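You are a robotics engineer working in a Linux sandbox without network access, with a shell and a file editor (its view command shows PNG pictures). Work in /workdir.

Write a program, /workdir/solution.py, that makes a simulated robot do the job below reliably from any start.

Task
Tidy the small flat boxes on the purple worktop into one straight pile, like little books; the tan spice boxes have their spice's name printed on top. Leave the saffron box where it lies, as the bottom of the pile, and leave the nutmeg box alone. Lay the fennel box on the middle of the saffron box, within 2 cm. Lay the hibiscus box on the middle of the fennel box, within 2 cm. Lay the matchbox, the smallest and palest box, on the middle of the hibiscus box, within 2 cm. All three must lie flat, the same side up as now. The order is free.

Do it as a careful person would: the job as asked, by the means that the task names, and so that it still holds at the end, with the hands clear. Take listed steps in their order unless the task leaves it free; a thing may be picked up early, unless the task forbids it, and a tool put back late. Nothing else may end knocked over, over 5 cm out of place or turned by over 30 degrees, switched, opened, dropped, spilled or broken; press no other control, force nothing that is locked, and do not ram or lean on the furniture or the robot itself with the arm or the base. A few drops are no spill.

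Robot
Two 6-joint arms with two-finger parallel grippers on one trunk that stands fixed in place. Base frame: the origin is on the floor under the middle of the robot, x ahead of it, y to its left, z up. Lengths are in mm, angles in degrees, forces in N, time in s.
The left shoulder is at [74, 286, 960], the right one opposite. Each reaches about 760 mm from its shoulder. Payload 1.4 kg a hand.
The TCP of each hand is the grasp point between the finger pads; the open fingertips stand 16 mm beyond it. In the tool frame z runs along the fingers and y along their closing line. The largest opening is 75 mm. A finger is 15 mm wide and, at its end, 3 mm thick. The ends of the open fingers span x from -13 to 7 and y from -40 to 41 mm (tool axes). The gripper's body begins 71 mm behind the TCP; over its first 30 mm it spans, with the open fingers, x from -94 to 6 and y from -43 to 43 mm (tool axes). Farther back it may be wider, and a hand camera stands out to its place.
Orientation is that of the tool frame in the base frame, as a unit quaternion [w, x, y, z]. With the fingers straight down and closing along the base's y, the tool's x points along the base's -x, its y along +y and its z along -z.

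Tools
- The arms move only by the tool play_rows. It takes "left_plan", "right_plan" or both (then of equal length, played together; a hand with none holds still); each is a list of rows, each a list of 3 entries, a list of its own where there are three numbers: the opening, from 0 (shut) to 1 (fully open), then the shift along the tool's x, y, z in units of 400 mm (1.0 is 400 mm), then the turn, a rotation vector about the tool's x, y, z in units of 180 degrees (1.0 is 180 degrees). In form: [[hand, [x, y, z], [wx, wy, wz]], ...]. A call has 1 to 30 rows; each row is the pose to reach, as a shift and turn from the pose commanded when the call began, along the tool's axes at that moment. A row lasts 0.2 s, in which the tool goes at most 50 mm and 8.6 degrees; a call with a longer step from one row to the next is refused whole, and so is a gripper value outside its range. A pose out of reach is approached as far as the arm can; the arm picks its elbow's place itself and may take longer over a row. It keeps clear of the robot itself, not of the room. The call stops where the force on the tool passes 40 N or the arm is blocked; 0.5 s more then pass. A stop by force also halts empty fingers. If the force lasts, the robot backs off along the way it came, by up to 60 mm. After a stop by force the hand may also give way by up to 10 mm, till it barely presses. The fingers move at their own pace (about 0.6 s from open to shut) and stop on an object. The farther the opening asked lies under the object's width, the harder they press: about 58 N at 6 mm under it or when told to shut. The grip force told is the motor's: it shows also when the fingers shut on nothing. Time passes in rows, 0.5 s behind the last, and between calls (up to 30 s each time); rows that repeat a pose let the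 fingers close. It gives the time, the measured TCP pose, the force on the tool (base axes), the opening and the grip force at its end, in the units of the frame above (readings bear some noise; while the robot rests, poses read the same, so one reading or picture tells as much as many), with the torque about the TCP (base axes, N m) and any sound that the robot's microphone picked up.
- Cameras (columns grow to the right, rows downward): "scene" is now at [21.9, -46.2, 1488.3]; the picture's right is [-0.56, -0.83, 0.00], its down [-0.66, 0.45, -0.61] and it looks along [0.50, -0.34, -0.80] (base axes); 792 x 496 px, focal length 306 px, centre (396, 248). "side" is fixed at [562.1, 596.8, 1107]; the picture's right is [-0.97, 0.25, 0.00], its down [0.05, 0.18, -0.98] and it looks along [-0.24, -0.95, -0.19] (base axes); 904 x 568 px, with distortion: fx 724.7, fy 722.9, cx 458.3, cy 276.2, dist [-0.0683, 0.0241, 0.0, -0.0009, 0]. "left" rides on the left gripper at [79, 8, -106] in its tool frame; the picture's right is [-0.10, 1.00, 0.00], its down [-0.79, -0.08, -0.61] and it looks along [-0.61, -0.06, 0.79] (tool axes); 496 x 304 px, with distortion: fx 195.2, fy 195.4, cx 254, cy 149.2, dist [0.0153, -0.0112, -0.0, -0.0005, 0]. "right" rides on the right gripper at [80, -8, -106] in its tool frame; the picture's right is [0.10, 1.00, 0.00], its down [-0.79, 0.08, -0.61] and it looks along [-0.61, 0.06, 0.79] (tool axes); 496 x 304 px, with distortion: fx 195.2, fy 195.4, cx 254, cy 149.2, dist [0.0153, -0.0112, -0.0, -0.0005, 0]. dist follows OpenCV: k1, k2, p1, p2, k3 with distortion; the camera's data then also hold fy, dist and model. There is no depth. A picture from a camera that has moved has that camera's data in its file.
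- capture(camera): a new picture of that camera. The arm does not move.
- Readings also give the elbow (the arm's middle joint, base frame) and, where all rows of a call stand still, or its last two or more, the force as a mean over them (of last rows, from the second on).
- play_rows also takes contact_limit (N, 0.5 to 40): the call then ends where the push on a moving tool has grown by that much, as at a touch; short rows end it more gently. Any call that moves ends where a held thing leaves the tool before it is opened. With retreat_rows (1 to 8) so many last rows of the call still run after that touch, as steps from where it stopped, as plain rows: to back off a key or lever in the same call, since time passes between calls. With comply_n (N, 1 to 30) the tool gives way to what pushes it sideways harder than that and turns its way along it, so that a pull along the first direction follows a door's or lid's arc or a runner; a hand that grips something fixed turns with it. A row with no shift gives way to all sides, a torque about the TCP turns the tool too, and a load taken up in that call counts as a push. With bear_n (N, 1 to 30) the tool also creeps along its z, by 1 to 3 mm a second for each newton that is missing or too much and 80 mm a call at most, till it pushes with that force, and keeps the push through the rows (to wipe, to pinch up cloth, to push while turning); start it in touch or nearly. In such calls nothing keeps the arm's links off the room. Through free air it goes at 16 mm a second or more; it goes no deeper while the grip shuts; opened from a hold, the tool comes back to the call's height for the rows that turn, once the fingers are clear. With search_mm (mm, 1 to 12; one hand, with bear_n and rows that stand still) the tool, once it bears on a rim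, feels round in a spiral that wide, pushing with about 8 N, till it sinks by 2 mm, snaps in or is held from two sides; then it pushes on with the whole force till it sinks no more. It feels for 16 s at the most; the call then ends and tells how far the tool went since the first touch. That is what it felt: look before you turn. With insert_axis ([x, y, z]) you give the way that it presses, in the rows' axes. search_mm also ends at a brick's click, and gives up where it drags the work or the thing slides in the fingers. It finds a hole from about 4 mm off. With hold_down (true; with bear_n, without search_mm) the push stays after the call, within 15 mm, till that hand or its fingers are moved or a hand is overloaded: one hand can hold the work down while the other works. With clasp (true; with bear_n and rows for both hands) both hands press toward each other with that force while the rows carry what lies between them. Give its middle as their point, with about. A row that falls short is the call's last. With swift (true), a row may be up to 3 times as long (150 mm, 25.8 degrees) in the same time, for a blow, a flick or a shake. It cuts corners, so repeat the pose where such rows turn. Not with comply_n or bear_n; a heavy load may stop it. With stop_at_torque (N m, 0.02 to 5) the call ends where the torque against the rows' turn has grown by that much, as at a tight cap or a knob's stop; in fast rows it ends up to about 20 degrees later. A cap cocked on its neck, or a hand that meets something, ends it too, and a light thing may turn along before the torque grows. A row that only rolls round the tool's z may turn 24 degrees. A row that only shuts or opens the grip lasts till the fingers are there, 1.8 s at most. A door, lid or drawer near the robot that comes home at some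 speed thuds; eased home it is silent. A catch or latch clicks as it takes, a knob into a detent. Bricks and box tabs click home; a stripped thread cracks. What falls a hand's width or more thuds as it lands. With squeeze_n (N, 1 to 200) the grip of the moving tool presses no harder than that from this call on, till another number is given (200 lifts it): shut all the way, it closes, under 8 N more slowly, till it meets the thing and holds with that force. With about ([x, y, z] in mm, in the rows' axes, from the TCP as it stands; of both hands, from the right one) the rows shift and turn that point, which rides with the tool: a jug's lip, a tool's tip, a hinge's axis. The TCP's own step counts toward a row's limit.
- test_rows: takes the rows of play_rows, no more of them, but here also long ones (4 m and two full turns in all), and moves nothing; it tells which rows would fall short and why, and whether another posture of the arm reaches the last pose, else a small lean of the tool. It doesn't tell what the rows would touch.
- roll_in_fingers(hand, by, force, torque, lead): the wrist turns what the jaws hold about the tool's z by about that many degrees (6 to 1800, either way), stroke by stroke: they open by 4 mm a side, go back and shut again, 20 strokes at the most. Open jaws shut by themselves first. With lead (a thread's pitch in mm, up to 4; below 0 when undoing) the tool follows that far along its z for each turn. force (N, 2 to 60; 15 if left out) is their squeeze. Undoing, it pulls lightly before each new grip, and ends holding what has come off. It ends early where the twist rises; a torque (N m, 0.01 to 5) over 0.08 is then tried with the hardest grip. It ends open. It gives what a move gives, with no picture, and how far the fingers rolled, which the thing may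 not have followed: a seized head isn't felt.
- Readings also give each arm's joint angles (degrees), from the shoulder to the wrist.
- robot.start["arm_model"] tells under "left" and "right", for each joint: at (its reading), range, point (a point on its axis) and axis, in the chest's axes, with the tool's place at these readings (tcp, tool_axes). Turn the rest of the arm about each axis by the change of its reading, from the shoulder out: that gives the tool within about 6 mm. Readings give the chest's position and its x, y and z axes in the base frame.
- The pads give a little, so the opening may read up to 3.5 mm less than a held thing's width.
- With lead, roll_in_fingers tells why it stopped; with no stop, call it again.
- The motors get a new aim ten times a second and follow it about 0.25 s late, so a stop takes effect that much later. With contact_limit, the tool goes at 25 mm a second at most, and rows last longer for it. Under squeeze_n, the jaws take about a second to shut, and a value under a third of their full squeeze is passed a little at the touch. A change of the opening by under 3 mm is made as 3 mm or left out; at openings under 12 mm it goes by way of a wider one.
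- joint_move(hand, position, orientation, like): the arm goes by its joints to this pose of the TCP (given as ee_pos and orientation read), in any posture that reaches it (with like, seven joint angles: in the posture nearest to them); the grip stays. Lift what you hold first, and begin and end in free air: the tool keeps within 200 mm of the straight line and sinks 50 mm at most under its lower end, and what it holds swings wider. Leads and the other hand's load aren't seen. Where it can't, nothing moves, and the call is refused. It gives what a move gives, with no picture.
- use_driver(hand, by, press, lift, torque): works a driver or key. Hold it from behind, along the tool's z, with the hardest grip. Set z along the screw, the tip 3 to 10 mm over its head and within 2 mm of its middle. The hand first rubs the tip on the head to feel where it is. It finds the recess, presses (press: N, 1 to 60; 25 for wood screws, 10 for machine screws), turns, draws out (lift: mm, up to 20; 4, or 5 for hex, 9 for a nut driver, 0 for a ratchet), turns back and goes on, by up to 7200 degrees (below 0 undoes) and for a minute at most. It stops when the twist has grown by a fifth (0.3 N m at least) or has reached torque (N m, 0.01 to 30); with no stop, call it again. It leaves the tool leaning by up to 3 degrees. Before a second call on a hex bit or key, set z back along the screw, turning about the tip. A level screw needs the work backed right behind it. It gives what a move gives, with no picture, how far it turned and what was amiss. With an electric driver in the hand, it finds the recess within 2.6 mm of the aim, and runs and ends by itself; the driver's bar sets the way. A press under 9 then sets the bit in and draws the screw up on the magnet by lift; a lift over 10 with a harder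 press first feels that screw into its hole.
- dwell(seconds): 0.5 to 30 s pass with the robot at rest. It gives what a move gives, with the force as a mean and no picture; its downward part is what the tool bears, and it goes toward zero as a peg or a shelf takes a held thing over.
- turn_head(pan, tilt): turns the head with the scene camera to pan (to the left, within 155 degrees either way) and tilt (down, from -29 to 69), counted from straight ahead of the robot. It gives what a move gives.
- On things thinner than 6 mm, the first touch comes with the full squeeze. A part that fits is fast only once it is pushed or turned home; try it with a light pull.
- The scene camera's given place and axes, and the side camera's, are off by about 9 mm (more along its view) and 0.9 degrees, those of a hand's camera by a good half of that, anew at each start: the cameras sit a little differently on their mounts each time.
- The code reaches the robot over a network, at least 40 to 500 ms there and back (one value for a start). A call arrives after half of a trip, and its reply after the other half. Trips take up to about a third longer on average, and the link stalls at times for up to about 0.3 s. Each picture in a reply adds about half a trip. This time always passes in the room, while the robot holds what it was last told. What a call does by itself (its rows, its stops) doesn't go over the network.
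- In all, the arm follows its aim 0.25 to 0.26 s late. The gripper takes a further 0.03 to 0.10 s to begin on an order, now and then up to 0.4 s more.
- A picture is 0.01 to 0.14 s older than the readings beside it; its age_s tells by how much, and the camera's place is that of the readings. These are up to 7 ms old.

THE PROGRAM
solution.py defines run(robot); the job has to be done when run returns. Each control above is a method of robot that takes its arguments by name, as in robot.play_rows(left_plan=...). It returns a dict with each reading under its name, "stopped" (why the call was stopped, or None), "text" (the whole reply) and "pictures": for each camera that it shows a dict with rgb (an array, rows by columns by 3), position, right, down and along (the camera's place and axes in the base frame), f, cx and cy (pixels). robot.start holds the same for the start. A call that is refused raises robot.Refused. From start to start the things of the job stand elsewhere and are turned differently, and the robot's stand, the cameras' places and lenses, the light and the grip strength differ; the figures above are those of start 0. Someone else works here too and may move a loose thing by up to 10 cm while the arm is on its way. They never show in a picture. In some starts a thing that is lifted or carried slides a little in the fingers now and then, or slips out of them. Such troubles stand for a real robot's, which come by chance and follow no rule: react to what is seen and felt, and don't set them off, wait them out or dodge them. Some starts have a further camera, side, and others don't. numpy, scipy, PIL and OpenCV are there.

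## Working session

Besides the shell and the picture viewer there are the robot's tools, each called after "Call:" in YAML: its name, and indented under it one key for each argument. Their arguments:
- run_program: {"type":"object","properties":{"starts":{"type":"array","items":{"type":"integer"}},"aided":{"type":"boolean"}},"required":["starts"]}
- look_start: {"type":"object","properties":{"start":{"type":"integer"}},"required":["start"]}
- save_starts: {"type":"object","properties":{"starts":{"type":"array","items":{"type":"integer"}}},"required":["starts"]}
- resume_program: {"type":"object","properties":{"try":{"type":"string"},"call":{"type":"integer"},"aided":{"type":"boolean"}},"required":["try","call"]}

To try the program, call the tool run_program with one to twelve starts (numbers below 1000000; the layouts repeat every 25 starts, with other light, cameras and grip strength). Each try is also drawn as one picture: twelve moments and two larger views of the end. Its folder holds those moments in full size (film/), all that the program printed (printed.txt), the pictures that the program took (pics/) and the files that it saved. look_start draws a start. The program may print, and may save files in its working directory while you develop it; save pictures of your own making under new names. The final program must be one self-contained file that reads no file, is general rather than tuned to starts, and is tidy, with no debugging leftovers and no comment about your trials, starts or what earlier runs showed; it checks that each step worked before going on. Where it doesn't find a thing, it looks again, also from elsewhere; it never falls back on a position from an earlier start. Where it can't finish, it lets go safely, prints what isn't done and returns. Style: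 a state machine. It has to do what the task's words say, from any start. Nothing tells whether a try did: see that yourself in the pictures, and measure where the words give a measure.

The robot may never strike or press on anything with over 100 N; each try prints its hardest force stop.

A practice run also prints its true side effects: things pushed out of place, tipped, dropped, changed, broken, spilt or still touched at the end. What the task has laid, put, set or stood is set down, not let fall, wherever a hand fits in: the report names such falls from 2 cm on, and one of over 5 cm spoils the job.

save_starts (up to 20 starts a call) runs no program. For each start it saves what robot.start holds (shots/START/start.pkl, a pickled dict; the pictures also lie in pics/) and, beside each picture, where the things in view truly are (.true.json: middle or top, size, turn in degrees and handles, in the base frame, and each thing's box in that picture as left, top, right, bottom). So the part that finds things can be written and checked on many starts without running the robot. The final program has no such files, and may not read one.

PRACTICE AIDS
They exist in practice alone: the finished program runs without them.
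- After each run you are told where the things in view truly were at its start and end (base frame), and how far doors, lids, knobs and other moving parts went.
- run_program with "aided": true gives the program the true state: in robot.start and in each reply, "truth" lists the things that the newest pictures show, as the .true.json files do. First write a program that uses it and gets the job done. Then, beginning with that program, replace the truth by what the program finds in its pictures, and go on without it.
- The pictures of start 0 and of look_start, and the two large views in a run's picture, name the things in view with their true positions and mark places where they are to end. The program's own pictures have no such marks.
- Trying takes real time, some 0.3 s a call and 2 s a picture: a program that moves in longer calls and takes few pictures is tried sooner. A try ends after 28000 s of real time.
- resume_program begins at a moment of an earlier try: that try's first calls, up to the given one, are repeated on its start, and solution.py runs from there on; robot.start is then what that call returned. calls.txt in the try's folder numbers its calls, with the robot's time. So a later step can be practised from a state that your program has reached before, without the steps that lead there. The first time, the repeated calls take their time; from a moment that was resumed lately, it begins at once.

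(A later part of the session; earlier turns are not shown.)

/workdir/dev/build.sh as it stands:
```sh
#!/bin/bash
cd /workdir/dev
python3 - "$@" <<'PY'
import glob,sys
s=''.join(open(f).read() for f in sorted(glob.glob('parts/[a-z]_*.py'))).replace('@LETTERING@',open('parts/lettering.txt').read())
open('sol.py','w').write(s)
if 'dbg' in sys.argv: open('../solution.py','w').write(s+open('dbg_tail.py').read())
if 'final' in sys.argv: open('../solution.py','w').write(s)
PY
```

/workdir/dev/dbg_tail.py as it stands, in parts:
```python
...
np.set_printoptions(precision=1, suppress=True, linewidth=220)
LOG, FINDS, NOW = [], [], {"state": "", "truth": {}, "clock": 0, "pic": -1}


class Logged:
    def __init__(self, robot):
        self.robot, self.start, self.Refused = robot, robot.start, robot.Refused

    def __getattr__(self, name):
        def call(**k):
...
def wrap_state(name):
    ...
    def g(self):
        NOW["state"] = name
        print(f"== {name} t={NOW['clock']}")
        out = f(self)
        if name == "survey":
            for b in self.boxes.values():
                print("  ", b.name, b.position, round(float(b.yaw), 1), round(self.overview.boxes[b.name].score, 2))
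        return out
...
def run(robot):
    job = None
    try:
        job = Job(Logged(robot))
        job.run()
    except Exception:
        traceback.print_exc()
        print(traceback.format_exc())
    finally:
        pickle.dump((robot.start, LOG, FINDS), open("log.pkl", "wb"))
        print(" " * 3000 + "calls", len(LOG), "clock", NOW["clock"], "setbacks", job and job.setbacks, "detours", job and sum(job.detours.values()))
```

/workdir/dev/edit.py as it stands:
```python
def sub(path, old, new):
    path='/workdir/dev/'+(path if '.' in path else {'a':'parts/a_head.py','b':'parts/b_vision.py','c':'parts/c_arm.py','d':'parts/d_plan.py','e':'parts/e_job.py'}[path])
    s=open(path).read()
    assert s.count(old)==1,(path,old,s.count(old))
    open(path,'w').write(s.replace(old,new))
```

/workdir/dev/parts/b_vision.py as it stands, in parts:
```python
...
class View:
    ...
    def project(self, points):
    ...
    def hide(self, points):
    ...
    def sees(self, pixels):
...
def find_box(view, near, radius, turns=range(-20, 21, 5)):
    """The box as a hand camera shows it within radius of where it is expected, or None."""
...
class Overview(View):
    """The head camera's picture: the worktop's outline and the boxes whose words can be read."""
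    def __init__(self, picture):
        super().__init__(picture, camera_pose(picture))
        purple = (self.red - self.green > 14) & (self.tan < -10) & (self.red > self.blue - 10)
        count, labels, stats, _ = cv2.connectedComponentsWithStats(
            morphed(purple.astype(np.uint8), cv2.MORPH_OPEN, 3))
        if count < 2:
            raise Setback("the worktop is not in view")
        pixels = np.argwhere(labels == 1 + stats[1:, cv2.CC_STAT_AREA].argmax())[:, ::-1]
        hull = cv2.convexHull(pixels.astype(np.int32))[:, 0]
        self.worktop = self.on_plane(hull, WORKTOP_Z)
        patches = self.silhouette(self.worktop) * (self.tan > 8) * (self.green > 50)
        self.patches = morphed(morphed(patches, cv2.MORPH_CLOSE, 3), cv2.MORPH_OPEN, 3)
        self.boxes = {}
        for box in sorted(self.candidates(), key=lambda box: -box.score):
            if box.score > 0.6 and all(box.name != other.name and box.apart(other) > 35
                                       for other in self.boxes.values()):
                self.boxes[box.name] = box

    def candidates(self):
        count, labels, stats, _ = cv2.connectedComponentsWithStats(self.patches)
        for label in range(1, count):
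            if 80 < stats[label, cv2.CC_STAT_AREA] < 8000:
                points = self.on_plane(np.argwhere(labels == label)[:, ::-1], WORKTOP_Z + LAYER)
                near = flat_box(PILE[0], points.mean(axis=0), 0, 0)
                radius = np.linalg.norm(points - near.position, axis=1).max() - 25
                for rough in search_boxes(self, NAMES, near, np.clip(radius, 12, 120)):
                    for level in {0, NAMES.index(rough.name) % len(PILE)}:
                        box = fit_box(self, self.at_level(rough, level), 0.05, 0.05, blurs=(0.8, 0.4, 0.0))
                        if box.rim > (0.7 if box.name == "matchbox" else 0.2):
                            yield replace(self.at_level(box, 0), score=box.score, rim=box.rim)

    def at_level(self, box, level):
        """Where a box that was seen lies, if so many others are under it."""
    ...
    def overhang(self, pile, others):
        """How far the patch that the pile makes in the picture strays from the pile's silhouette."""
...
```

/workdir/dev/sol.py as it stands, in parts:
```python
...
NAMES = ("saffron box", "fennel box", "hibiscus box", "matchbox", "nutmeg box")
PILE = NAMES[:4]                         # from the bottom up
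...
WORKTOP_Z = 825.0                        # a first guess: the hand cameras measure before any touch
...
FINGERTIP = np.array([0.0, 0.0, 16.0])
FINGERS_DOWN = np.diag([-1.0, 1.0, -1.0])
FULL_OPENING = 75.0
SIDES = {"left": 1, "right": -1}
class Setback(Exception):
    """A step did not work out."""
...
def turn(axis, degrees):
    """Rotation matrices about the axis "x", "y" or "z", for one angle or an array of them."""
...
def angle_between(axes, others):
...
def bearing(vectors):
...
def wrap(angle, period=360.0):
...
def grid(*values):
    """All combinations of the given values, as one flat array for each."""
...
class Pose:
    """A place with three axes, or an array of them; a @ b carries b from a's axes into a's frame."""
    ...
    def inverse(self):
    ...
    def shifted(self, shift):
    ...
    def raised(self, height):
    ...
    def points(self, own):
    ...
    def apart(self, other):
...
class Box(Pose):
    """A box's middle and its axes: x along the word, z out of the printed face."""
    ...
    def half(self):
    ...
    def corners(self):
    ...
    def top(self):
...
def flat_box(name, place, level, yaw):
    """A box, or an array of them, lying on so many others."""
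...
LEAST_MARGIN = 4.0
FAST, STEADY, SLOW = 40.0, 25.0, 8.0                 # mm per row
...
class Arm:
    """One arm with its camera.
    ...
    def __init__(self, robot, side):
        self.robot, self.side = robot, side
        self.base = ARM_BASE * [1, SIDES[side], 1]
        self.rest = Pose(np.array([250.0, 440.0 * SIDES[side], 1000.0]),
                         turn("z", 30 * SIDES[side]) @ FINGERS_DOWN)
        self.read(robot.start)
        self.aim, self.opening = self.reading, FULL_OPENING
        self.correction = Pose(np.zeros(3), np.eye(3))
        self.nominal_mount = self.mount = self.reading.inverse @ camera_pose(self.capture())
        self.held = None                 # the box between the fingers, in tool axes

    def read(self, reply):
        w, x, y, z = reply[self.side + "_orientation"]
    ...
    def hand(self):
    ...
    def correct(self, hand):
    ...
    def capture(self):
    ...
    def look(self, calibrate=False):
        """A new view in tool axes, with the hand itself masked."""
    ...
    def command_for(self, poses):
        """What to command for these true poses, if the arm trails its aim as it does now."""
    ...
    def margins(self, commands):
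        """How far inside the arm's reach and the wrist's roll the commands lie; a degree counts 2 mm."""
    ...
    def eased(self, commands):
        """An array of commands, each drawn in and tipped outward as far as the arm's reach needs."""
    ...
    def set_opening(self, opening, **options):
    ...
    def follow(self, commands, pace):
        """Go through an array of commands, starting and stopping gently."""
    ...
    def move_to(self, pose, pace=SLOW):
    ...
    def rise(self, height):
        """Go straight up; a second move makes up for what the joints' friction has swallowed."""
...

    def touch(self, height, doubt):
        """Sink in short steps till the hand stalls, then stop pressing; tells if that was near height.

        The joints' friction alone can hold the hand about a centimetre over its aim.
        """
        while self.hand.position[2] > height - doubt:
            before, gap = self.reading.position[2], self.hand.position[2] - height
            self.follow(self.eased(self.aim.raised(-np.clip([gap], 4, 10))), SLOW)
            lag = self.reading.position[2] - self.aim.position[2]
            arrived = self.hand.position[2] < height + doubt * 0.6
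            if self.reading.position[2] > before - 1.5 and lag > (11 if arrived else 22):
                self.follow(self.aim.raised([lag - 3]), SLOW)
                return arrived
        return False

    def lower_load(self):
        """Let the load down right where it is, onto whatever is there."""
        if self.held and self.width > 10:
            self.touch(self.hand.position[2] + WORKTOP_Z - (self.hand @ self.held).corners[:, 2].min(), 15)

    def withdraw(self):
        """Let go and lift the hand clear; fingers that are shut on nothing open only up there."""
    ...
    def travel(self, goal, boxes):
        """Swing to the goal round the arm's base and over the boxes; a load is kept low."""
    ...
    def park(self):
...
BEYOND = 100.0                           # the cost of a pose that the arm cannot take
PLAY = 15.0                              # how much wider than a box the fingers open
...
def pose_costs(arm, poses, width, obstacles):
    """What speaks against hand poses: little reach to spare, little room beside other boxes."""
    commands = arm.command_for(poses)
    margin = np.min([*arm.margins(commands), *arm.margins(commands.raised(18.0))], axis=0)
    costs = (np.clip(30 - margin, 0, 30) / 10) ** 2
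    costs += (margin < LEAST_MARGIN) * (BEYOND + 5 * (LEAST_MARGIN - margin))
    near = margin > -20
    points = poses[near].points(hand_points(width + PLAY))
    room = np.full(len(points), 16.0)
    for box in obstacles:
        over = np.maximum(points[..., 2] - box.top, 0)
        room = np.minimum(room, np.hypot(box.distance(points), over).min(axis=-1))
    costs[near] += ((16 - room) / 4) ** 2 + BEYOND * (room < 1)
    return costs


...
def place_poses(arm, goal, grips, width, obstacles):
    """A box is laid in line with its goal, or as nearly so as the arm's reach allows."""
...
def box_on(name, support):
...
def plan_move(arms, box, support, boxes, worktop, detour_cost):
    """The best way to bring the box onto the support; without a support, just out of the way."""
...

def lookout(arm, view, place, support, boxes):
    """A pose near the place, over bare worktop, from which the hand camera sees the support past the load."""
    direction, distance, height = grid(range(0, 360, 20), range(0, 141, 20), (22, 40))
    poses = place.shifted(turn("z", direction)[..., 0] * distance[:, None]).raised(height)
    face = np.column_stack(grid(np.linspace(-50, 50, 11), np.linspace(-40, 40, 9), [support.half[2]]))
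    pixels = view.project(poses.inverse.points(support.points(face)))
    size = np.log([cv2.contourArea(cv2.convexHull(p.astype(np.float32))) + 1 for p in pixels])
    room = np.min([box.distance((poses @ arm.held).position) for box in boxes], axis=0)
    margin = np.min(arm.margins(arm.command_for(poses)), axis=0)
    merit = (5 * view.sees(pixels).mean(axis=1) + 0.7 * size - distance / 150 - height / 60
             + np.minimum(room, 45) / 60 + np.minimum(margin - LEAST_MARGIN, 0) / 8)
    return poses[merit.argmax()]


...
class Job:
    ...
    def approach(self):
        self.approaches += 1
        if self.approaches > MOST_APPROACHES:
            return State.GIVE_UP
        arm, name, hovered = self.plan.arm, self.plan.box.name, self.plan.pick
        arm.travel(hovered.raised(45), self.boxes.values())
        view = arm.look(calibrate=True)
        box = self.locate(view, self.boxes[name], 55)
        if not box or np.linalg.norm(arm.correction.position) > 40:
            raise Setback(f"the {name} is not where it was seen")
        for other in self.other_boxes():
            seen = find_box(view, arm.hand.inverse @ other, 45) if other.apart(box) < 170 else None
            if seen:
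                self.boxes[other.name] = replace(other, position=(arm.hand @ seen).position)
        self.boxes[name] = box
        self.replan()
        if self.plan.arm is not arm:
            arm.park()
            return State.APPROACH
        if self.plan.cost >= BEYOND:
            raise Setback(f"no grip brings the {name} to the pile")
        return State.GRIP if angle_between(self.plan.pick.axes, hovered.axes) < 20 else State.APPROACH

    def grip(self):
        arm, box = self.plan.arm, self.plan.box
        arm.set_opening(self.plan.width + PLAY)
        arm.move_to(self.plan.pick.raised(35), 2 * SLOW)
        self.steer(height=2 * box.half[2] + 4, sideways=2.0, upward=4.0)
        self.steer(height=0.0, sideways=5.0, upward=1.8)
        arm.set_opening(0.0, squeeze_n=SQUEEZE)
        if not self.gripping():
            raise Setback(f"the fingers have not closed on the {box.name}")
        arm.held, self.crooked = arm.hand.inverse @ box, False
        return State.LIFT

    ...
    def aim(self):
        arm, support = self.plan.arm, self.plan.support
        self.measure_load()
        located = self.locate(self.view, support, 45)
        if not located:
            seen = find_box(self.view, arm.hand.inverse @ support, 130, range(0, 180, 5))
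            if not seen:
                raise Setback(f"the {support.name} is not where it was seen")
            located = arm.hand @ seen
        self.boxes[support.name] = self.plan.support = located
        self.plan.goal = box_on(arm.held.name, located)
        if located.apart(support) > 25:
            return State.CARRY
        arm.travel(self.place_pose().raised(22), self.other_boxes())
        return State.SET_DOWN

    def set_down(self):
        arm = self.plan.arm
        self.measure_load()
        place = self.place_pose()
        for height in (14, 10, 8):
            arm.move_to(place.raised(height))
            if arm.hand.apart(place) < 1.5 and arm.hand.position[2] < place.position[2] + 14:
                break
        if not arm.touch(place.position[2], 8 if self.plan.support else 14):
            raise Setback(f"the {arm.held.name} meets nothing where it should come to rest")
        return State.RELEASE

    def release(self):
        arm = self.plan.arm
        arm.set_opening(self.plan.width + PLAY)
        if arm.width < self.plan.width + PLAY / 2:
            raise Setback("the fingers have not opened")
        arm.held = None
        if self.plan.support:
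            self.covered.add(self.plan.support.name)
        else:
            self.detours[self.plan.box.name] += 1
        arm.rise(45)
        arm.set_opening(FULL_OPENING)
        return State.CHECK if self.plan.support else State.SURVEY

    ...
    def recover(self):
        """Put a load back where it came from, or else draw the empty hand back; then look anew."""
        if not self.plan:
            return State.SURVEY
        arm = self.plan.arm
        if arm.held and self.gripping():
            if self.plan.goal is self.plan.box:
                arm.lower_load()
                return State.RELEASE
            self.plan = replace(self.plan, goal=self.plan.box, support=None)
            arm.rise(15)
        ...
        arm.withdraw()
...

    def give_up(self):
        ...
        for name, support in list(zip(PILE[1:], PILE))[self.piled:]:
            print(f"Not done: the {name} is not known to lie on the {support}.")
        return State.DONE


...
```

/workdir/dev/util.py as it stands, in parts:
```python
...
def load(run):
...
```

```bash
cd /workdir/dev; python3 - <<'E'
from edit import sub
sub('b','''        for box in sorted(self.candidates(), key=lambda box: -box.score):
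            if box.score > 0.6 and all(box.name != other.name and box.apart(other) > 35
                                       for other in self.boxes.values()):
                self.boxes[box.name] = box
''','''        for box in sorted(self.candidates(), key=lambda box: -box.score):
            if all(box.name != other.name and box.apart(other) > 35 for other in self.boxes.values()):
                self.boxes[box.name] = box
''')
sub('b','''                        if box.rim > (0.7 if box.name == "matchbox" else 0.2):
''','''                        if box.score + box.rim / 4 > 0.76 and (box.name != "matchbox" or box.rim > 0.85):
''')
sub('c','''        self.held = None                 # the box between the fingers, in tool axes
''','''        self.held = None                 # the box between the fingers, in tool axes
        self.shunned = []                # the poses of the hand in which a step has failed
''')
sub('c','''    def touch(self, height, doubt):
        """Sink in short steps till the hand stalls, then stop pressing; tells if that was near height.

        The joints' friction alone can hold the hand about a centimetre over its aim.
        """
        while self.hand.position[2] > height - doubt:
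            before, gap = self.reading.position[2], self.hand.position[2] - height
            self.follow(self.eased(self.aim.raised(-np.clip([gap], 4, 10))), SLOW)
            lag = self.reading.position[2] - self.aim.position[2]
            arrived = self.hand.position[2] < height + doubt * 0.6
''','''    def touch(self, goal, doubt):
        """Sink in short steps till the hand stalls, then stop pressing; tells if that was near the goal.

        The joints' friction alone can hold the hand about a centimetre over its aim.
        """
        while self.hand.position[2] > goal.position[2] - doubt:
            before, step = self.reading.position[2], goal.position - self.hand.position
            step = np.clip(step * [0.7, 0.7, 1], [-3, -3, -10], [3, 3, -4])
            self.follow(self.eased(self.aim.shifted(step[None])), SLOW)
            lag = self.reading.position[2] - self.aim.position[2]
            arrived = self.hand.position[2] < goal.position[2] + doubt * 0.6
''')
sub('c','''            self.touch(self.hand.position[2] + WORKTOP_Z - (self.hand @ self.held).corners[:, 2].min(), 15)
''','''            self.touch(self.hand.raised(WORKTOP_Z - (self.hand @ self.held).corners[:, 2].min()), 15)
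''')
sub('d','''    """What speaks against hand poses: little reach to spare, little room beside other boxes."""
''','''    """What speaks against hand poses: little reach to spare, little room, a failure in a like pose."""
''')
sub('d','''    near = margin > -20
''','''    for failed in arm.shunned:
        costs += 4 * ((angle_between(poses.axes, failed.axes) < 18) & (poses.apart(failed) < 100))
    near = margin > -20
''')
sub('d','''def lookout(arm, view, place, support, boxes):
    """A pose near the place, over bare worktop, from which the hand camera sees the support past the load."""
    direction, distance, height = grid(range(0, 360, 20), range(0, 141, 20), (22, 40))
    poses = place.shifted(turn("z", direction)[..., 0] * distance[:, None]).raised(height)
    face = np.column_stack(grid(np.linspace(-50, 50, 11), np.linspace(-40, 40, 9), [support.half[2]]))
    pixels = view.project(poses.inverse.points(support.points(face)))
    size = np.log([cv2.contourArea(cv2.convexHull(p.astype(np.float32))) + 1 for p in pixels])
    room = np.min([box.distance((poses @ arm.held).position) for box in boxes], axis=0)
    margin = np.min(arm.margins(arm.command_for(poses)), axis=0)
    merit = (5 * view.sees(pixels).mean(axis=1) + 0.7 * size - distance / 150 - height / 60
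             + np.minimum(room, 45) / 60 + np.minimum(margin - LEAST_MARGIN, 0) / 8)
    return poses[merit.argmax()]
''','''def lookout(arm, view, place, support, boxes, tried):
    """A new pose near the place, over bare worktop, from which the camera sees the support past the load."""
    direction, distance, height = grid(range(0, 360, 20), range(0, 141, 20), (22, 40))
    poses = place.shifted(turn("z", direction)[..., 0] * distance[:, None]).raised(height)
    face = np.column_stack(grid(np.linspace(-50, 50, 11), np.linspace(-40, 40, 9), [support.half[2]]))
    seen = view.sees(view.project(poses.inverse.points(support.points(face)))).mean(axis=1)
    eye = (poses @ view.camera).position - support.position
    size = np.log(np.maximum(eye[:, 2], 1) / np.linalg.norm(eye, axis=1) ** 3)
    room = np.min([box.distance((poses @ arm.held).position) for box in boxes], axis=0)
    margin = np.min(arm.margins(arm.command_for(poses)), axis=0)
    merit = (6 * seen + 0.7 * size - distance / 150 - height / 60 + np.minimum(room, 45) / 60
             + np.minimum(margin - LEAST_MARGIN, 0) / 8)
    for pose in tried:
        merit -= np.maximum(90 - poses.apart(pose), 0) / 30
    return poses[merit.argmax()]
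''')
E
cat > parts/e_job.py <<'E'
# ----------------------------------------------------------------------------------------- the job

HEAD_POSES = ((0, 52), (0, 62), (20, 50), (-20, 50))         # pan and tilt
SQUEEZE = 20.0                           # N
MOST_APPROACHES, MOST_SETBACKS, MOST_LOOKOUTS = 40, 12, 3


class State(Enum):
    SURVEY = auto()                      # park the arms and find the boxes with the head camera
    CHOOSE = auto()                      # judge the pile and plan the next move
    SEARCH = auto()                      # look for a missing box with the hand cameras
    APPROACH = auto()                    # hover over the box and measure it with the hand camera
    GRIP = auto()
    LIFT = auto()
    CARRY = auto()
    AIM = auto()                         # measure the pile and the load in one picture
    SET_DOWN = auto()
    RELEASE = auto()
    CHECK = auto()                       # measure where the box has come to lie
    RECOVER = auto()
    GIVE_UP = auto()
    DONE = auto()


class Job:
    """The state machine: each state is the method of its name, which gives the next state."""

    def __init__(self, robot):
        self.robot = robot
        self.arms = [Arm(robot, side) for side in SIDES]
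        self.overview = self.plan = self.view = None
        self.boxes = {}                  # the boxes that lie open to view, by name, as last seen
        self.missing = None              # the name of the box to search for
        self.task = None                 # the names of the box to move and of its support
        self.lookouts = []               # from where the support has been looked for with this load
        self.covered = set()             # the boxes to which another has been brought
        self.laid = {}                   # how each box was measured to lie in its support's axes
        self.detours = dict.fromkeys(PILE, 0)
        self.piled = 0                   # how many boxes are known to lie right on the saffron box
        self.approaches = self.setbacks = 0

    def run(self):
        state = State.SURVEY
        while state is not State.DONE:
            try:
                state = getattr(self, state.name.lower())()
            except (Setback, self.robot.Refused) as trouble:
                print(f"{state.name}: {trouble}")
                self.setbacks += 1
                state = State.RECOVER if self.setbacks <= MOST_SETBACKS else State.GIVE_UP

    # Steps that several states share.

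    def under(self, name):
        """The names of the boxes that are hidden under this one, from the top down."""
        below = PILE[:PILE.index(name)] if name in PILE else ()
        return list(itertools.takewhile(lambda other: other in self.covered and other not in self.boxes,
                                        reversed(below)))

    def other_boxes(self, name):
        return [box for box in self.boxes.values() if box.name != name]

    def lies_right(self, top):
        """Judge the pile by the hand camera's last measure and by its outline in the head's picture."""
        pile, leeway = [top], 2 * min(self.detours[top.name], 2)
        for name in self.under(top.name):
            lower = flat_box(name, np.zeros(3), 0, 0)
            laid = self.laid.get(pile[-1].name, lower.inverse @ box_on(pile[-1].name, lower))
            if np.linalg.norm(laid.position[:2]) > 13 + leeway and len(pile) == 1 or laid.tilt > 7:
                return False
            pile.append(replace(pile[-1] @ laid.inverse, name=name) if False else
                        Box((pile[-1] @ laid.inverse).position, (pile[-1] @ laid.inverse).axes, name))
        return len(pile) == 1 or self.overview.overhang(pile, self.boxes.values()) < 13 + 2 * leeway

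    def replan(self):
        name, support = self.task
        self.plan = plan_move(self.arms, self.boxes[name], self.boxes.get(support), self.boxes.values(),
                              self.overview.worktop, detour_cost=4 * (1 + self.detours[name]) ** 2)

    def locate(self, view, box, radius):
        """Find the box with the hand camera, and learn from it where the hand truly is."""
        arm = self.plan.arm
        seen = find_box(view, arm.hand.inverse @ box, radius)
        if not seen:
            return None
        measured = arm.hand @ seen
        if any(measured.apart(other) < measured.apart(box) - 15 for other in self.other_boxes(box.name)
               if not arm.held or other.name != arm.held.name):
            return None
        if angle_between(measured.axes, box.axes) > 10 or abs(measured.position[2] - box.position[2]) > 12:
            return measured              # it is the box that lies otherwise than was thought
        arm.correct(box @ seen.inverse)
        return box

    def steer(self, height, sideways, upward):
        """Bring the hand to that height over the planned grip, within the two tolerances."""
        arm, box, goal = self.plan.arm, self.plan.box, self.plan.pick.raised(height)
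        for _ in range(5):
            arm.move_to(goal)
            if self.locate(arm.look(), box, 15) is not box:
                raise Setback(f"the {box.name} is no longer where it was")
            miss = arm.hand.points(FINGERTIP[None])[0] - goal.points(FINGERTIP[None])[0]
            if (abs(miss @ goal.axes[:, 1]) < sideways and abs(miss[2]) < upward and np.linalg.norm(miss) < 7
                    and abs(wrap(arm.hand.yaw - goal.yaw)) < 3):
                return
            if arm.reading.position[2] > arm.aim.position[2] + 15:
                break
        raise Setback(f"the fingers do not get round the {box.name}")

    def gripping(self):
        return self.plan.arm.opening == 0 and abs(self.plan.arm.width - self.plan.width) < 7

    def measure_load(self):
        """Check that the box is still held and measure how; the view keeps it masked."""
        arm = self.plan.arm
        if not self.gripping():
            raise Setback(f"the {arm.held.name} is no longer in the grip")
        self.view = arm.look()
        arm.held = find_box(self.view, arm.held, 25) or arm.held
        self.view.hide(arm.held.corners)

    def place_pose(self):
        plan = self.plan
        obstacles = [box for box in self.other_boxes(plan.box.name) if box is not plan.support]
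        poses, costs = place_poses(plan.arm, plan.goal, plan.arm.held.inverse[None], plan.width, obstacles)
        if costs[0] >= BEYOND:
            raise Setback(f"the place for the {plan.box.name} is out of reach with this grip")
        return poses[0]

    # The states.

    def survey(self):
        for arm in self.arms:
            arm.park()
        overviews = []
        for pan, tilt in HEAD_POSES:
            self.robot.turn_head(pan=pan, tilt=tilt)
            overviews.append(Overview(self.robot.capture(camera="scene")["pictures"]["scene"]))
            if set(NAMES) <= self.covered | set(overviews[-1].boxes):
                break
        self.overview = max(overviews, key=lambda overview: len(overview.boxes))
        for name in NAMES:
            if name in self.overview.boxes:
                self.boxes[name] = self.overview.at_level(self.overview.boxes[name], len(self.under(name)))
            elif name in self.covered:
                self.boxes.pop(name, None)
        return State.CHOOSE

    def choose(self):
        self.piled = len(self.under(PILE[0]))
        for name in PILE:
            if name in self.boxes or name not in self.covered:
                break
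        self.piled, self.missing = len(self.under(name)), name
        if name not in self.boxes:
            return State.SEARCH
        if not self.lies_right(self.boxes[name]):
            print(f"The {name} does not lie right: it is laid anew.")
            self.piled -= 1
            self.task = name, None
        elif name == PILE[-1]:
            print("The pile is done.")
            return State.DONE
        else:
            self.missing = next(n for n in PILE[self.piled + 1:] if n in self.boxes or n not in self.covered)
            if self.missing not in self.boxes:
                return State.SEARCH
            self.task = self.missing, None if self.under(self.missing) else name
        self.replan()
        return State.APPROACH
E
echo
```

```text
(no output)
```

```bash
cd /workdir/dev; python3 - <<'E'
from edit import sub
sub('b','''    """The box as a hand camera shows it within radius of where it is expected, or None."""
''','''    """The box as a hand camera shows it within radius of where it is expected, or None.

    Where glare hides the word, the outline will do, but only close to the expected place.
    """
''')
sub('b','''    return box if box.score > 0.85 or box.rim > 0.8 or box.score + box.rim > 1.25 else None
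''','''    outlined = box.rim > 0.8 or box.score + box.rim > 1.25
    return box if box.score > 0.85 or outlined and np.linalg.norm(box.position - near.position) < 40 else None
''')
E
cat > parts/e_job.py <<'E'
# ----------------------------------------------------------------------------------------- the job

HEAD_POSES = ((0, 52), (0, 62), (20, 50), (-20, 50))         # pan and tilt
SWEEP = [(x, y) for y in (360, 120, -120, -360) for x in (400, 540)]
ANY_TURN = range(0, 180, 5)
SQUEEZE = 20.0                           # N
MOST_APPROACHES, MOST_SETBACKS, MOST_LOOKOUTS = 40, 12, 3


class State(Enum):
    SURVEY = auto()                      # park the arms and find the boxes with the head camera
    CHOOSE = auto()                      # judge the pile and plan the next move
    SEARCH = auto()                      # look for a missing box with the hand cameras
    APPROACH = auto()                    # hover over the box and measure it with the hand camera
    GRIP = auto()
    LIFT = auto()
    CARRY = auto()
    AIM = auto()                         # measure the pile and the load in one picture
    SET_DOWN = auto()
    RELEASE = auto()
    CHECK = auto()                       # measure where the box has come to lie
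    RECOVER = auto()
    GIVE_UP = auto()
    DONE = auto()


class Job:
    """The state machine: each state is the method of its name, which gives the next state."""

    def __init__(self, robot):
        self.robot = robot
        self.arms = [Arm(robot, side) for side in SIDES]
        self.overview = self.plan = self.view = None
        self.boxes = {}                  # the uncovered boxes by name, as last seen
        self.beneath = {}                # for each piled box, its support in its own axes
        self.sighted = set()             # the boxes seen since the last move
        self.needed = []                 # the pile's top and the box that comes next
        self.task = None                 # the names of the box to move and of its support
        self.lookouts = []               # from where the support has been looked for with this load
        self.detours = dict.fromkeys(PILE, 0)
        self.piled = 0                   # how many boxes are known to lie right on the saffron box
        self.approaches = self.setbacks = 0

    def run(self):
        state = State.SURVEY
        while state is not State.DONE:
            try:
                state = getattr(self, state.name.lower())()
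            except (Setback, self.robot.Refused) as trouble:
                print(f"{state.name}: {trouble}")
                self.setbacks += 1
                state = State.RECOVER if self.setbacks <= MOST_SETBACKS else State.GIVE_UP

    # What is known of the boxes.

    def level(self, name):
        return 1 + self.level(self.beneath[name].name) if name in self.beneath else 0

    def uncovered(self, names):
        return [name for name in names if all(name != support.name for support in self.beneath.values())]

    def other_boxes(self):
        return [box for box in self.boxes.values() if box.name != self.plan.box.name]

    def lies_right(self, top):
        """Judge the pile's top by its last measured offset and by the outline that the head camera shows."""
        pile, leeway = [top], 2 * min(self.detours[top.name], 2)
        while pile[-1].name in self.beneath:
            pile.append(pile[-1] @ self.beneath[pile[-1].name])
        return len(pile) == 1 or (top.apart(pile[1]) < 12 + leeway and
                                  self.overview.overhang(pile, self.boxes.values()) < 13 + 2 * leeway)

    # Steps that several states share.

    def replan(self):
        name, support = self.task
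        self.plan = plan_move(self.arms, self.boxes[name], self.boxes.get(support), self.boxes.values(),
                              self.overview.worktop, detour_cost=4 * (1 + self.detours[name]) ** 2)

    def hover(self, arm, pose):
        """Bring one hand there, with the other out of its way, and look."""
        for other in self.arms:
            if other is not arm:
                other.park()
        arm.travel(pose, self.boxes.values())
        return arm.look(calibrate=True)

    def locate(self, view, box, radius):
        """Find the box with the hand camera, and learn from it where the hand truly is."""
        arm = self.plan.arm
        expected = arm.hand.inverse @ box
        seen = find_box(view, expected, radius)
        if not seen:
            return None
        if seen.axes[:, 0] @ expected.axes[:, 0] < 0:
            seen = replace(seen, axes=seen.axes * [-1, -1, 1])
        measured = arm.hand @ seen
        if angle_between(measured.axes, box.axes) > 10 or abs(measured.position[2] - box.position[2]) > 13:
            return measured              # it is the box that lies otherwise than was thought
        arm.correct(box @ seen.inverse)
        return box

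    def steer(self, height, sideways, upward):
        """Bring the hand to that height over the planned grip, within the two tolerances."""
        arm, box, goal = self.plan.arm, self.plan.box, self.plan.pick.raised(height)
        for _ in range(5):
            arm.move_to(goal)
            if self.locate(arm.look(), box, 15) is not box:
                raise Setback(f"the {box.name} is no longer where it was")
            miss = arm.hand.points(FINGERTIP[None])[0] - goal.points(FINGERTIP[None])[0]
            if (abs(miss @ goal.axes[:, 1]) < sideways and abs(miss[2]) < upward and np.linalg.norm(miss) < 7
                    and abs(wrap(arm.hand.yaw - goal.yaw)) < 3):
                return
            if arm.reading.position[2] > arm.aim.position[2] + 15:
                break
        raise Setback(f"the fingers do not get round the {box.name}")

    def gripping(self):
        return self.plan.arm.opening == 0 and abs(self.plan.arm.width - self.plan.width) < 7

    def measure_load(self):
        """Check that the box is still held and measure how; the view keeps it masked."""
        arm = self.plan.arm
        if not self.gripping():
            raise Setback(f"the {arm.held.name} is no longer in the grip")
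        self.view = arm.look()
        arm.held = find_box(self.view, arm.held, 25) or arm.held
        self.view.hide(arm.held.corners)

    def place_pose(self):
        plan = self.plan
        obstacles = [box for box in self.other_boxes() if box is not plan.support]
        poses, costs = place_poses(plan.arm, plan.goal, plan.arm.held.inverse[None], plan.width, obstacles)
        if costs[0] >= BEYOND:
            raise Setback(f"the place for the {plan.box.name} is out of reach with this grip")
        return poses[0]

    # The states.

    def survey(self):
        self.plan, overviews = None, []
        for arm in self.arms:
            arm.park()
        for pan, tilt in HEAD_POSES:
            self.robot.turn_head(pan=pan, tilt=tilt)
            overviews.append(Overview(self.robot.capture(camera="scene")["pictures"]["scene"]))
            if set(self.uncovered(NAMES)) <= set(overviews[-1].boxes):
                break
        self.overview = max(overviews, key=lambda overview: len(overview.boxes))
        seen, self.sighted = self.overview.boxes, set(self.overview.boxes)
        self.beneath = {name: support for name, support in self.beneath.items() if support.name not in seen}
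        for support, name in zip(PILE, PILE[1:]):
            if name in seen and support in self.boxes and support not in seen:
                box = self.overview.at_level(seen[name], self.level(support) + 1)
                if box.apart(self.boxes[support]) < 45:          # it has slipped out right over the pile
                    self.beneath[name] = box.inverse @ self.boxes.pop(support)
        self.boxes.update({name: self.overview.at_level(seen[name], self.level(name)) for name in seen})
        return State.CHOOSE

    def choose(self):
        self.needed = self.uncovered(PILE)[:2]
        if not self.sighted.issuperset(self.needed):
            return State.SEARCH
        top, following = self.needed[0], self.needed[-1]
        self.piled = self.level(top)
        if not self.lies_right(self.boxes[top]):
            print(f"The {top} does not lie right: it is laid anew.")
            self.piled -= 1
            self.task = top, None
        elif top == PILE[-1]:
            print("The pile is done.")
            return State.DONE
        else:
            self.task = following, None if following in self.beneath else top
        self.replan()
        return State.APPROACH

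    def search(self):
        name = next(name for name in self.needed if name not in self.sighted)
        last_place = [self.boxes[name].position[:2]] if name in self.boxes else []
        for x, y in last_place + SWEEP:
            spot = flat_box(name, np.array([x, y, 0.0]), self.level(name), 0)
            arm = min(self.arms, key=lambda arm: abs(arm.base[1] - y))
            outward = turn("z", bearing(spot.position - arm.base))
            view = self.hover(arm, Pose(np.array([x, y, WORKTOP_Z + 130]), outward @ FINGERS_DOWN))
            seen = find_box(view, arm.hand.inverse @ spot, 170, ANY_TURN)
            if seen and seen.score > 0.85:
                box = arm.hand @ seen
                self.boxes[name] = flat_box(name, box.position, self.level(name), box.yaw)
                self.sighted.add(name)
                return State.CHOOSE
        raise Setback(f"the {name} is not to be seen")

    def approach(self):
        self.approaches += 1
        if self.approaches > MOST_APPROACHES:
            return State.GIVE_UP
        arm, name, hovered = self.plan.arm, self.plan.box.name, self.plan.pick
        view = self.hover(arm, hovered.raised(55))
        box = self.locate(view, self.boxes[name], 55)
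        if not box or np.linalg.norm(arm.correction.position) > 40:
            raise Setback(f"the {name} is not where it was seen")
        for other in self.other_boxes():
            seen = find_box(view, arm.hand.inverse @ other, 45) if other.apart(box) < 170 else None
            if seen:
                self.boxes[other.name] = replace(other, position=(arm.hand @ seen).position)
        self.boxes[name] = box
        self.replan()
        if self.plan.arm is not arm or angle_between(self.plan.pick.axes, hovered.axes) > 20:
            return State.APPROACH
        if self.plan.cost >= BEYOND:
            raise Setback(f"no grip brings the {name} to the pile")
        return State.GRIP

    def grip(self):
        arm, box = self.plan.arm, self.plan.box
        arm.set_opening(self.plan.width + PLAY)
        arm.move_to(self.plan.pick.raised(35), 2 * SLOW)
        self.steer(height=2 * box.half[2] + 4, sideways=2.0, upward=4.0)
        self.steer(height=0.0, sideways=5.0, upward=1.8)
        arm.set_opening(0.0, squeeze_n=SQUEEZE)
        if not self.gripping():
            raise Setback(f"the fingers have not closed on the {box.name}")
        arm.held, self.lookouts = arm.hand.inverse @ box, []
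        return State.LIFT

    def lift(self):
        self.plan.arm.rise(30)
        self.measure_load()
        return State.CARRY

    def carry(self):
        arm, support, place = self.plan.arm, self.plan.support, self.place_pose()
        if not support:
            arm.travel(place.raised(25), self.other_boxes())
            return State.SET_DOWN
        if len(self.lookouts) == MOST_LOOKOUTS:
            raise Setback(f"the {support.name} is not where it was seen")
        self.lookouts.append(lookout(arm, self.view, place, support, self.other_boxes(), self.lookouts))
        arm.travel(self.lookouts[-1], self.other_boxes())
        return State.AIM

    def aim(self):
        arm, support = self.plan.arm, self.plan.support
        self.measure_load()
        located = self.locate(self.view, support, 45)
        if not located:
            seen = find_box(self.view, arm.hand.inverse @ support, 130, ANY_TURN)
            if not seen:
                return State.CARRY
            located = arm.hand @ seen
        self.boxes[support.name] = self.plan.support = located
        self.plan.goal = box_on(arm.held.name, located)
        if located.apart(support) > 25:
            return State.CARRY
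        arm.travel(self.place_pose().raised(22), self.other_boxes())
        return State.SET_DOWN

    def set_down(self):
        arm = self.plan.arm
        self.measure_load()
        place = self.place_pose()
        for height in (14, 10, 8):
            arm.move_to(place.raised(height))
            if arm.hand.apart(place) < 1.5 and arm.hand.position[2] < place.position[2] + 14:
                break
        if not arm.touch(place, 8 if self.plan.support else 14):
            raise Setback(f"the {arm.held.name} meets nothing where it should come to rest")
        return State.RELEASE

    def release(self):
        arm, support, goal = self.plan.arm, self.plan.support, self.plan.goal
        arm.set_opening(self.plan.width + PLAY)
        if arm.width < self.plan.width + PLAY / 2:
            raise Setback("the fingers have not opened")
        arm.held, self.boxes[goal.name] = None, goal
        if support:
            self.beneath[goal.name] = goal.inverse @ self.boxes.pop(support.name)
        elif goal is not self.plan.box:
            self.detours[goal.name] += 1
            if goal.name in self.beneath:
                bared = self.plan.box @ self.beneath.pop(goal.name)
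                self.boxes[bared.name] = bared
        arm.rise(45)
        arm.set_opening(FULL_OPENING)
        return State.CHECK if support else State.SURVEY

    def check(self):
        arm, support = self.plan.arm, self.plan.support
        seen = find_box(arm.look(), arm.hand.inverse @ self.plan.goal, 40, ANY_TURN)
        if seen:
            box = self.boxes[seen.name] = arm.hand @ seen
            self.beneath[box.name] = box.inverse @ support
            print(f"The {box.name} lies {box.apart(support):.0f} mm from the middle of the {support.name}.")
        return State.SURVEY

    def recover(self):
        """Put a load back where it came from, or else draw the empty hand back; then look anew."""
        if not self.plan:
            return State.SURVEY
        arm = self.plan.arm
        arm.set_opening(arm.opening)
        arm.shunned.append(arm.hand)
        if arm.held and self.gripping():
            if self.plan.goal is self.plan.box:
                arm.lower_load()
                return State.RELEASE
            self.plan = replace(self.plan, goal=self.plan.box, support=None)
            arm.rise(15)
            return State.CARRY
        arm.withdraw()
        arm.correction = replace(arm.correction, position=np.zeros(3))
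        return State.SURVEY

    def give_up(self):
        for arm in self.arms:
            for step in (arm.lower_load, arm.withdraw, arm.park):
                try:
                    step()
                except (Setback, self.robot.Refused) as trouble:
                    print(trouble)
        for name, support in list(zip(PILE[1:], PILE))[self.piled:]:
            print(f"Not done: the {name} is not known to lie on the {support}.")
        return State.DONE


def run(robot):
    Job(robot).run()
E
python3 - <<'E'
s=open('/workdir/dev/dbg_tail.py').read()
s=s.replace('''LOG, FINDS, NOW = [], [], {"state": "", "truth": {}, "clock": 0, "pic": -1}
''','''LOG, FINDS, NOW = [], [], {"state": "", "truth": {}, "clock": 0, "pic": -1}
import builtins
TRACE = open("trace.txt", "w")
def print(*a):
    builtins.print(*a, file=TRACE)
    if str(a[0])[:1].isupper():
        builtins.print(f"[{len(LOG)}]", str(a[0])[:150])
''')
s=s.replace("round(self.overview.boxes[b.name].score, 2))","b.name in self.overview.boxes and round(self.overview.boxes[b.name].score, 2))")
s=s.replace('''        print(" " * 3000 + "calls", len(LOG), "clock", NOW["clock"], "setbacks", job and job.setbacks, "detours", job and sum(job.detours.values()))''',
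'''        builtins.print("calls", len(LOG), "clock", NOW["clock"], "setbacks", job and job.setbacks, "detours", job and sum(job.detours.values()))
        TRACE.close()''')
s=s.replace("        traceback.print_exc()\n","        builtins.print(traceback.format_exc()[-600:])\n")
open('/workdir/dev/dbg_tail.py','w').write(s)
E
cat > brief.sh <<'E'
#!/bin/bash
# brief.sh RUN [max lines]
grep -E "^[A-Z]|PLAN|overhang|TRUTH|NONE|Error|File" $(find /workdir/runs/$1 -name trace.txt) | cut -c1-210 | head -${2:-60}
E
./build.sh dbg; python3 -c "import sol"; python3 -m pyflakes sol.py 2>&1 | head; find /workdir/runs/008_start0 -name log.pkl
```

```text
python3.13: No module named pyflakes
/workdir/runs/008_start0/log.pkl
```

Call:
run_program:
  starts: [1,4,6,8,10,14]
  aided: true

```text
start 1: the program ran to its end; ended at 1025 s after 678 calls; force stops 0; side effects: saffron sachet was pushed out of place; picture: runs/009_start1/film.png
truly, at the start (base frame, mm): fennel box middle [451.0, 41.0, 833.0], turned -90.0 degrees; saffron box middle [580.0, 260.0, 833.0], turned -19.0 degrees; hibiscus box middle [398.0, 211.0, 833.0], turned -90.0 degrees; matchbox middle [476.0, 152.0, 832.0], turned -164.0 degrees; nutmeg box middle [640.0, 155.0, 833.0], turned -90.0 degrees
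truly, at the end (base frame, mm): fennel box middle [586.0, 250.0, 842.0], turned 0.0 degrees; saffron box middle [575.0, 199.0, 833.0], turned 0.0 degrees; hibiscus box middle [463.0, 289.0, 833.0], turned 28.0 degrees; matchbox middle [574.0, 360.0, 832.0], turned -150.0 degrees
truly, parts that move: oven knob turns from 0 (shut) to 210 (open) degrees: 0 at the start, 0 to 0 on the way, 0 at the end; cooker gas valve turns from 0 (shut) to 90 (open) degrees: 0 at the start, 0 to 0 on the way, 0 at the end; left corner cupboard door turns from 0 (shut) to 100 (open) degrees: 0 at the start, 0 to 0 on the way, 0 at the end
[33] The fennel box lies 6 mm from the middle of the saffron box.
[65] The hibiscus box lies 1 mm from the middle of the fennel box.
[102] The matchbox lies 4 mm from the middle of the hibiscus box.
[105] The matchbox does not lie right: it is laid anew.
[126] SET_DOWN: the matchbox meets nothing where it should come to rest
[195] APPROACH: the hibiscus box is not where it was seen
[231] GRIP: the fingers do not get round the hibiscus box
[262] GRIP: the fingers do not get round the hibiscus box
[295] GRIP: the fingers do not get round the hibiscus box
[334] GRIP: the fingers do not get round the hibiscus box
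[406] GRIP: the fingers do not get round the fennel box
[444] SET_DOWN: the fennel box meets nothing where it should come to rest
[500] SET_DOWN: the fennel box meets nothing where it should come to rest
[550] CARRY: the saffron box is not where it was seen
[598] CARRY: the saffron box is not where it was seen
[638] GRIP: the fingers do not get round the fennel box
[672] GRIP: the fingers do not get round the fennel box
[678] Not done: the fennel box is not known to lie on the saffron box.
[678] Not done: the hibiscus box is not known to lie on the fennel box.
[678] Not done: the matchbox is not known to lie on the hibiscus box.
calls 678 clock 1025.1 setbacks 13 detours 2

start 4: the program ran to its end; ended at 143 s after 110 calls; force stops 0; side effects: none; picture: runs/009_start4/film.png
truly, at the start (base frame, mm): fennel box middle [439.0, -231.0, 833.0], turned -90.0 degrees; saffron box middle [480.0, -94.0, 833.0], turned -69.0 degrees; hibiscus box middle [489.0, 11.0, 833.0], turned -90.0 degrees; matchbox middle [406.0, 6.0, 832.0], turned 0.0 degrees; nutmeg box middle [640.0, -88.0, 833.0], turned -90.0 degrees
truly, at the end (base frame, mm): fennel box middle [479.0, -92.0, 849.0], turned -69.0 degrees; saffron box middle [480.0, -94.0, 833.0], turned -69.0 degrees; hibiscus box middle [479.0, -95.0, 865.0], turned -70.0 degrees; matchbox middle [476.0, -98.0, 880.0], turned -71.0 degrees; oven knob middle [322.0, 718.0, 734.0], turned to 0.0 degrees (shut 0.0, open 210.0)
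truly, parts that move: oven knob turns from 0 (shut) to 210 (open) degrees: 0 at the start, 0 to 0 on the way, 0 at the end; middle corner cupboard door turns from 0 (shut) to 100 (open) degrees: 0 at the start, 0 to 0 on the way, 0 at the end
[34] The fennel box lies 1 mm from the middle of the saffron box.
[70] The hibiscus box lies 2 mm from the middle of the fennel box.
[107] The matchbox lies 2 mm from the middle of the hibiscus box.
[110] The pile is done.
calls 110 clock 143.1 setbacks 0 detours 0

start 6: the program ran to its end; ended at 610 s after 398 calls; force stops 0; side effects: none; picture: runs/009_start6/film.png
truly, at the start (base frame, mm): fennel box middle [600.0, -101.0, 833.0], turned -90.0 degrees; saffron box middle [569.0, 24.0, 833.0], turned 9.0 degrees; hibiscus box middle [522.0, 181.0, 833.0], turned -90.0 degrees; matchbox middle [432.0, 82.0, 832.0], turned 99.0 degrees
truly, at the end (base frame, mm): fennel box middle [570.0, 16.0, 849.0], turned 9.0 degrees; saffron box middle [571.0, 25.0, 833.0], turned 9.0 degrees; hibiscus box middle [424.0, 11.0, 833.0], turned 36.0 degrees; matchbox middle [565.0, 10.0, 864.0], turned 15.0 degrees
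truly, parts that move: oven knob turns from 0 (shut) to 210 (open) degrees: 0 at the start, 0 to 0 on the way, 0 at the end; cooker gas valve turns from 0 (shut) to 90 (open) degrees: 0 at the start, 0 to 0 on the way, 0 at the end; middle corner cupboard door turns from 0 (shut) to 100 (open) degrees: 0 at the start, 0 to 0 on the way, 0 at the end; front right burner knob turns from 0 (shut) to 160 (open) degrees: 0 at the start, 0 to 0 on the way, 0 at the end
[11] GRIP: the fennel box is no longer where it was
[74] The fennel box lies 2 mm from the middle of the saffron box.
[108] The hibiscus box lies 1 mm from the middle of the fennel box.
[139] The matchbox lies 3 mm from the middle of the hibiscus box.
[142] The matchbox does not lie right: it is laid anew.
[160] SET_DOWN: the matchbox meets nothing where it should come to rest
[174] SET_DOWN: the matchbox meets nothing where it should come to rest
[186] The hibiscus box does not lie right: it is laid anew.
[188] APPROACH: the hibiscus box is not where it was seen
[194] The hibiscus box does not lie right: it is laid anew.
[196] APPROACH: the hibiscus box is not where it was seen
[202] The hibiscus box does not lie right: it is laid anew.
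[220] CARRY: the right arm was stopped: stopped in row 8 (right hand): the held thing left the tool; the commanded pose is now the measured one
[227] The hibiscus box does not lie right: it is laid anew.
[229] APPROACH: the hibiscus box is not where it was seen
[235] The hibiscus box does not lie right: it is laid anew.
[241] GRIP: the hibiscus box is no longer where it was
[248] The hibiscus box does not lie right: it is laid anew.
[250] APPROACH: the hibiscus box is not where it was seen
[256] The hibiscus box does not lie right: it is laid anew.
[270] GRIP: the hibiscus box is no longer where it was
[277] The hibiscus box does not lie right: it is laid anew.
[334] SEARCH: the fennel box is not to be seen
[363] SEARCH: the fennel box is not to be seen
[392] SEARCH: the fennel box is not to be seen
[398] Not done: the hibiscus box is not known to lie on the fennel box.
[398] Not done: the matchbox is not known to lie on the hibiscus box.
calls 398 clock 610.3 setbacks 13 detours 2

start 8: the program ran to its end; ended at 182 s after 130 calls; force stops 0; side effects: none; picture: runs/009_start8/film.png
truly, at the start (base frame, mm): fennel box middle [589.0, -155.0, 833.0], turned -90.0 degrees; saffron box middle [560.0, 97.0, 833.0], turned 2.0 degrees; hibiscus box middle [446.0, 156.0, 833.0], turned -90.0 degrees; matchbox middle [401.0, 52.0, 832.0], turned -27.0 degrees
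truly, at the end (base frame, mm): fennel box middle [561.0, 99.0, 849.0], turned -177.0 degrees; saffron box middle [561.0, 97.0, 833.0], turned 2.0 degrees; hibiscus box middle [561.0, 101.0, 865.0], turned 4.0 degrees; matchbox middle [561.0, 103.0, 880.0], turned 5.0 degrees; oven knob middle [322.0, 718.0, 734.0], turned to 0.0 degrees (shut 0.0, open 210.0)
truly, parts that move: oven knob turns from 0 (shut) to 210 (open) degrees: 0 at the start, 0 to 0 on the way, 0 at the end; middle corner cupboard door turns from 0 (shut) to 100 (open) degrees: 0 at the start, 0 to 0 on the way, 0 at the end; cooker gas valve turns from 0 (shut) to 90 (open) degrees: 0 at the start, 0 to 0 on the way, 0 at the end
[66] The fennel box lies 2 mm from the middle of the saffron box.
[95] The hibiscus box lies 2 mm from the middle of the fennel box.
[127] The matchbox lies 3 mm from the middle of the hibiscus box.
[130] The pile is done.
calls 130 clock 182.3 setbacks 0 detours 1

start 10: the program ran to its end; ended at 173 s after 104 calls; force stops 0; side effects: none; picture: runs/009_start10/film.png
truly, at the start (base frame, mm): fennel box middle [550.0, -272.0, 833.0], turned -90.0 degrees; saffron box middle [587.0, -111.0, 833.0], turned 92.0 degrees; hibiscus box middle [463.0, -17.0, 833.0], turned -90.0 degrees; matchbox middle [428.0, -292.0, 832.0], turned 162.0 degrees; nutmeg box middle [690.0, -146.0, 833.0], turned -90.0 degrees
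truly, at the end (base frame, mm): fennel box middle [587.0, -109.0, 849.0], turned -90.0 degrees; saffron box middle [587.0, -111.0, 833.0], turned 92.0 degrees; hibiscus box middle [587.0, -110.0, 865.0], turned -92.0 degrees; matchbox middle [587.0, -110.0, 880.0], turned 89.0 degrees; oven knob middle [372.0, 668.0, 734.0], turned to 0.0 degrees (shut 0.0, open 210.0); front right burner knob middle [372.0, 755.0, 734.0], turned to 0.0 degrees (shut 0.0, open 160.0)
truly, parts that move: oven knob turns from 0 (shut) to 210 (open) degrees: 0 at the start, 0 to 0 on the way, 0 at the end; front right burner knob turns from 0 (shut) to 160 (open) degrees: 0 at the start, 0 to 0 on the way, 0 at the end; cooker gas valve turns from 0 (shut) to 90 (open) degrees: 0 at the start, 0 to 0 on the way, 0 at the end; middle corner cupboard door turns from 0 (shut) to 100 (open) degrees: 0 at the start, 0 to 0 on the way, 0 at the end
[39] The fennel box lies 1 mm from the middle of the saffron box.
[68] The hibiscus box lies 2 mm from the middle of the fennel box.
[101] The matchbox lies 2 mm from the middle of the hibiscus box.
[104] The pile is done.
calls 104 clock 172.4 setbacks 0 detours 0

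start 14: the program ran to its end; ended at 235 s after 153 calls; force stops 0; side effects: none; picture: runs/009_start14/film.png
truly, at the start (base frame, mm): fennel box middle [430.0, -310.0, 833.0], turned -90.0 degrees; saffron box middle [516.0, 69.0, 833.0], turned -10.0 degrees; hibiscus box middle [508.0, 164.0, 833.0], turned -90.0 degrees; matchbox middle [512.0, -100.0, 832.0], turned -152.0 degrees; nutmeg box middle [640.0, -43.0, 833.0], turned -90.0 degrees
truly, at the end (base frame, mm): fennel box middle [517.0, 75.0, 849.0], turned -11.0 degrees; saffron box middle [517.0, 69.0, 833.0], turned -10.0 degrees; hibiscus box middle [519.0, 70.0, 865.0], turned -10.0 degrees; matchbox middle [506.0, 69.0, 880.0], turned 172.0 degrees; oven knob middle [322.0, 718.0, 734.0], turned to 0.0 degrees (shut 0.0, open 210.0)
truly, parts that move: oven knob turns from 0 (shut) to 210 (open) degrees: 0 at the start, 0 to 0 on the way, 0 at the end; middle corner cupboard door turns from 0 (shut) to 100 (open) degrees: 0 at the start, 0 to 0 on the way, 0 at the end; cooker gas valve turns from 0 (shut) to 90 (open) degrees: 0 at the start, 0 to 0 on the way, 0 at the end
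[38] APPROACH: the fennel box is not where it was seen
[75] The fennel box lies 2 mm from the middle of the saffron box.
[106] The hibiscus box lies 5 mm from the middle of the fennel box.
[115] GRIP: the matchbox is no longer where it was
[150] The matchbox lies 9 mm from the middle of the hibiscus box.
[153] The pile is done.
calls 153 clock 234.4 setbacks 2 detours 1
```

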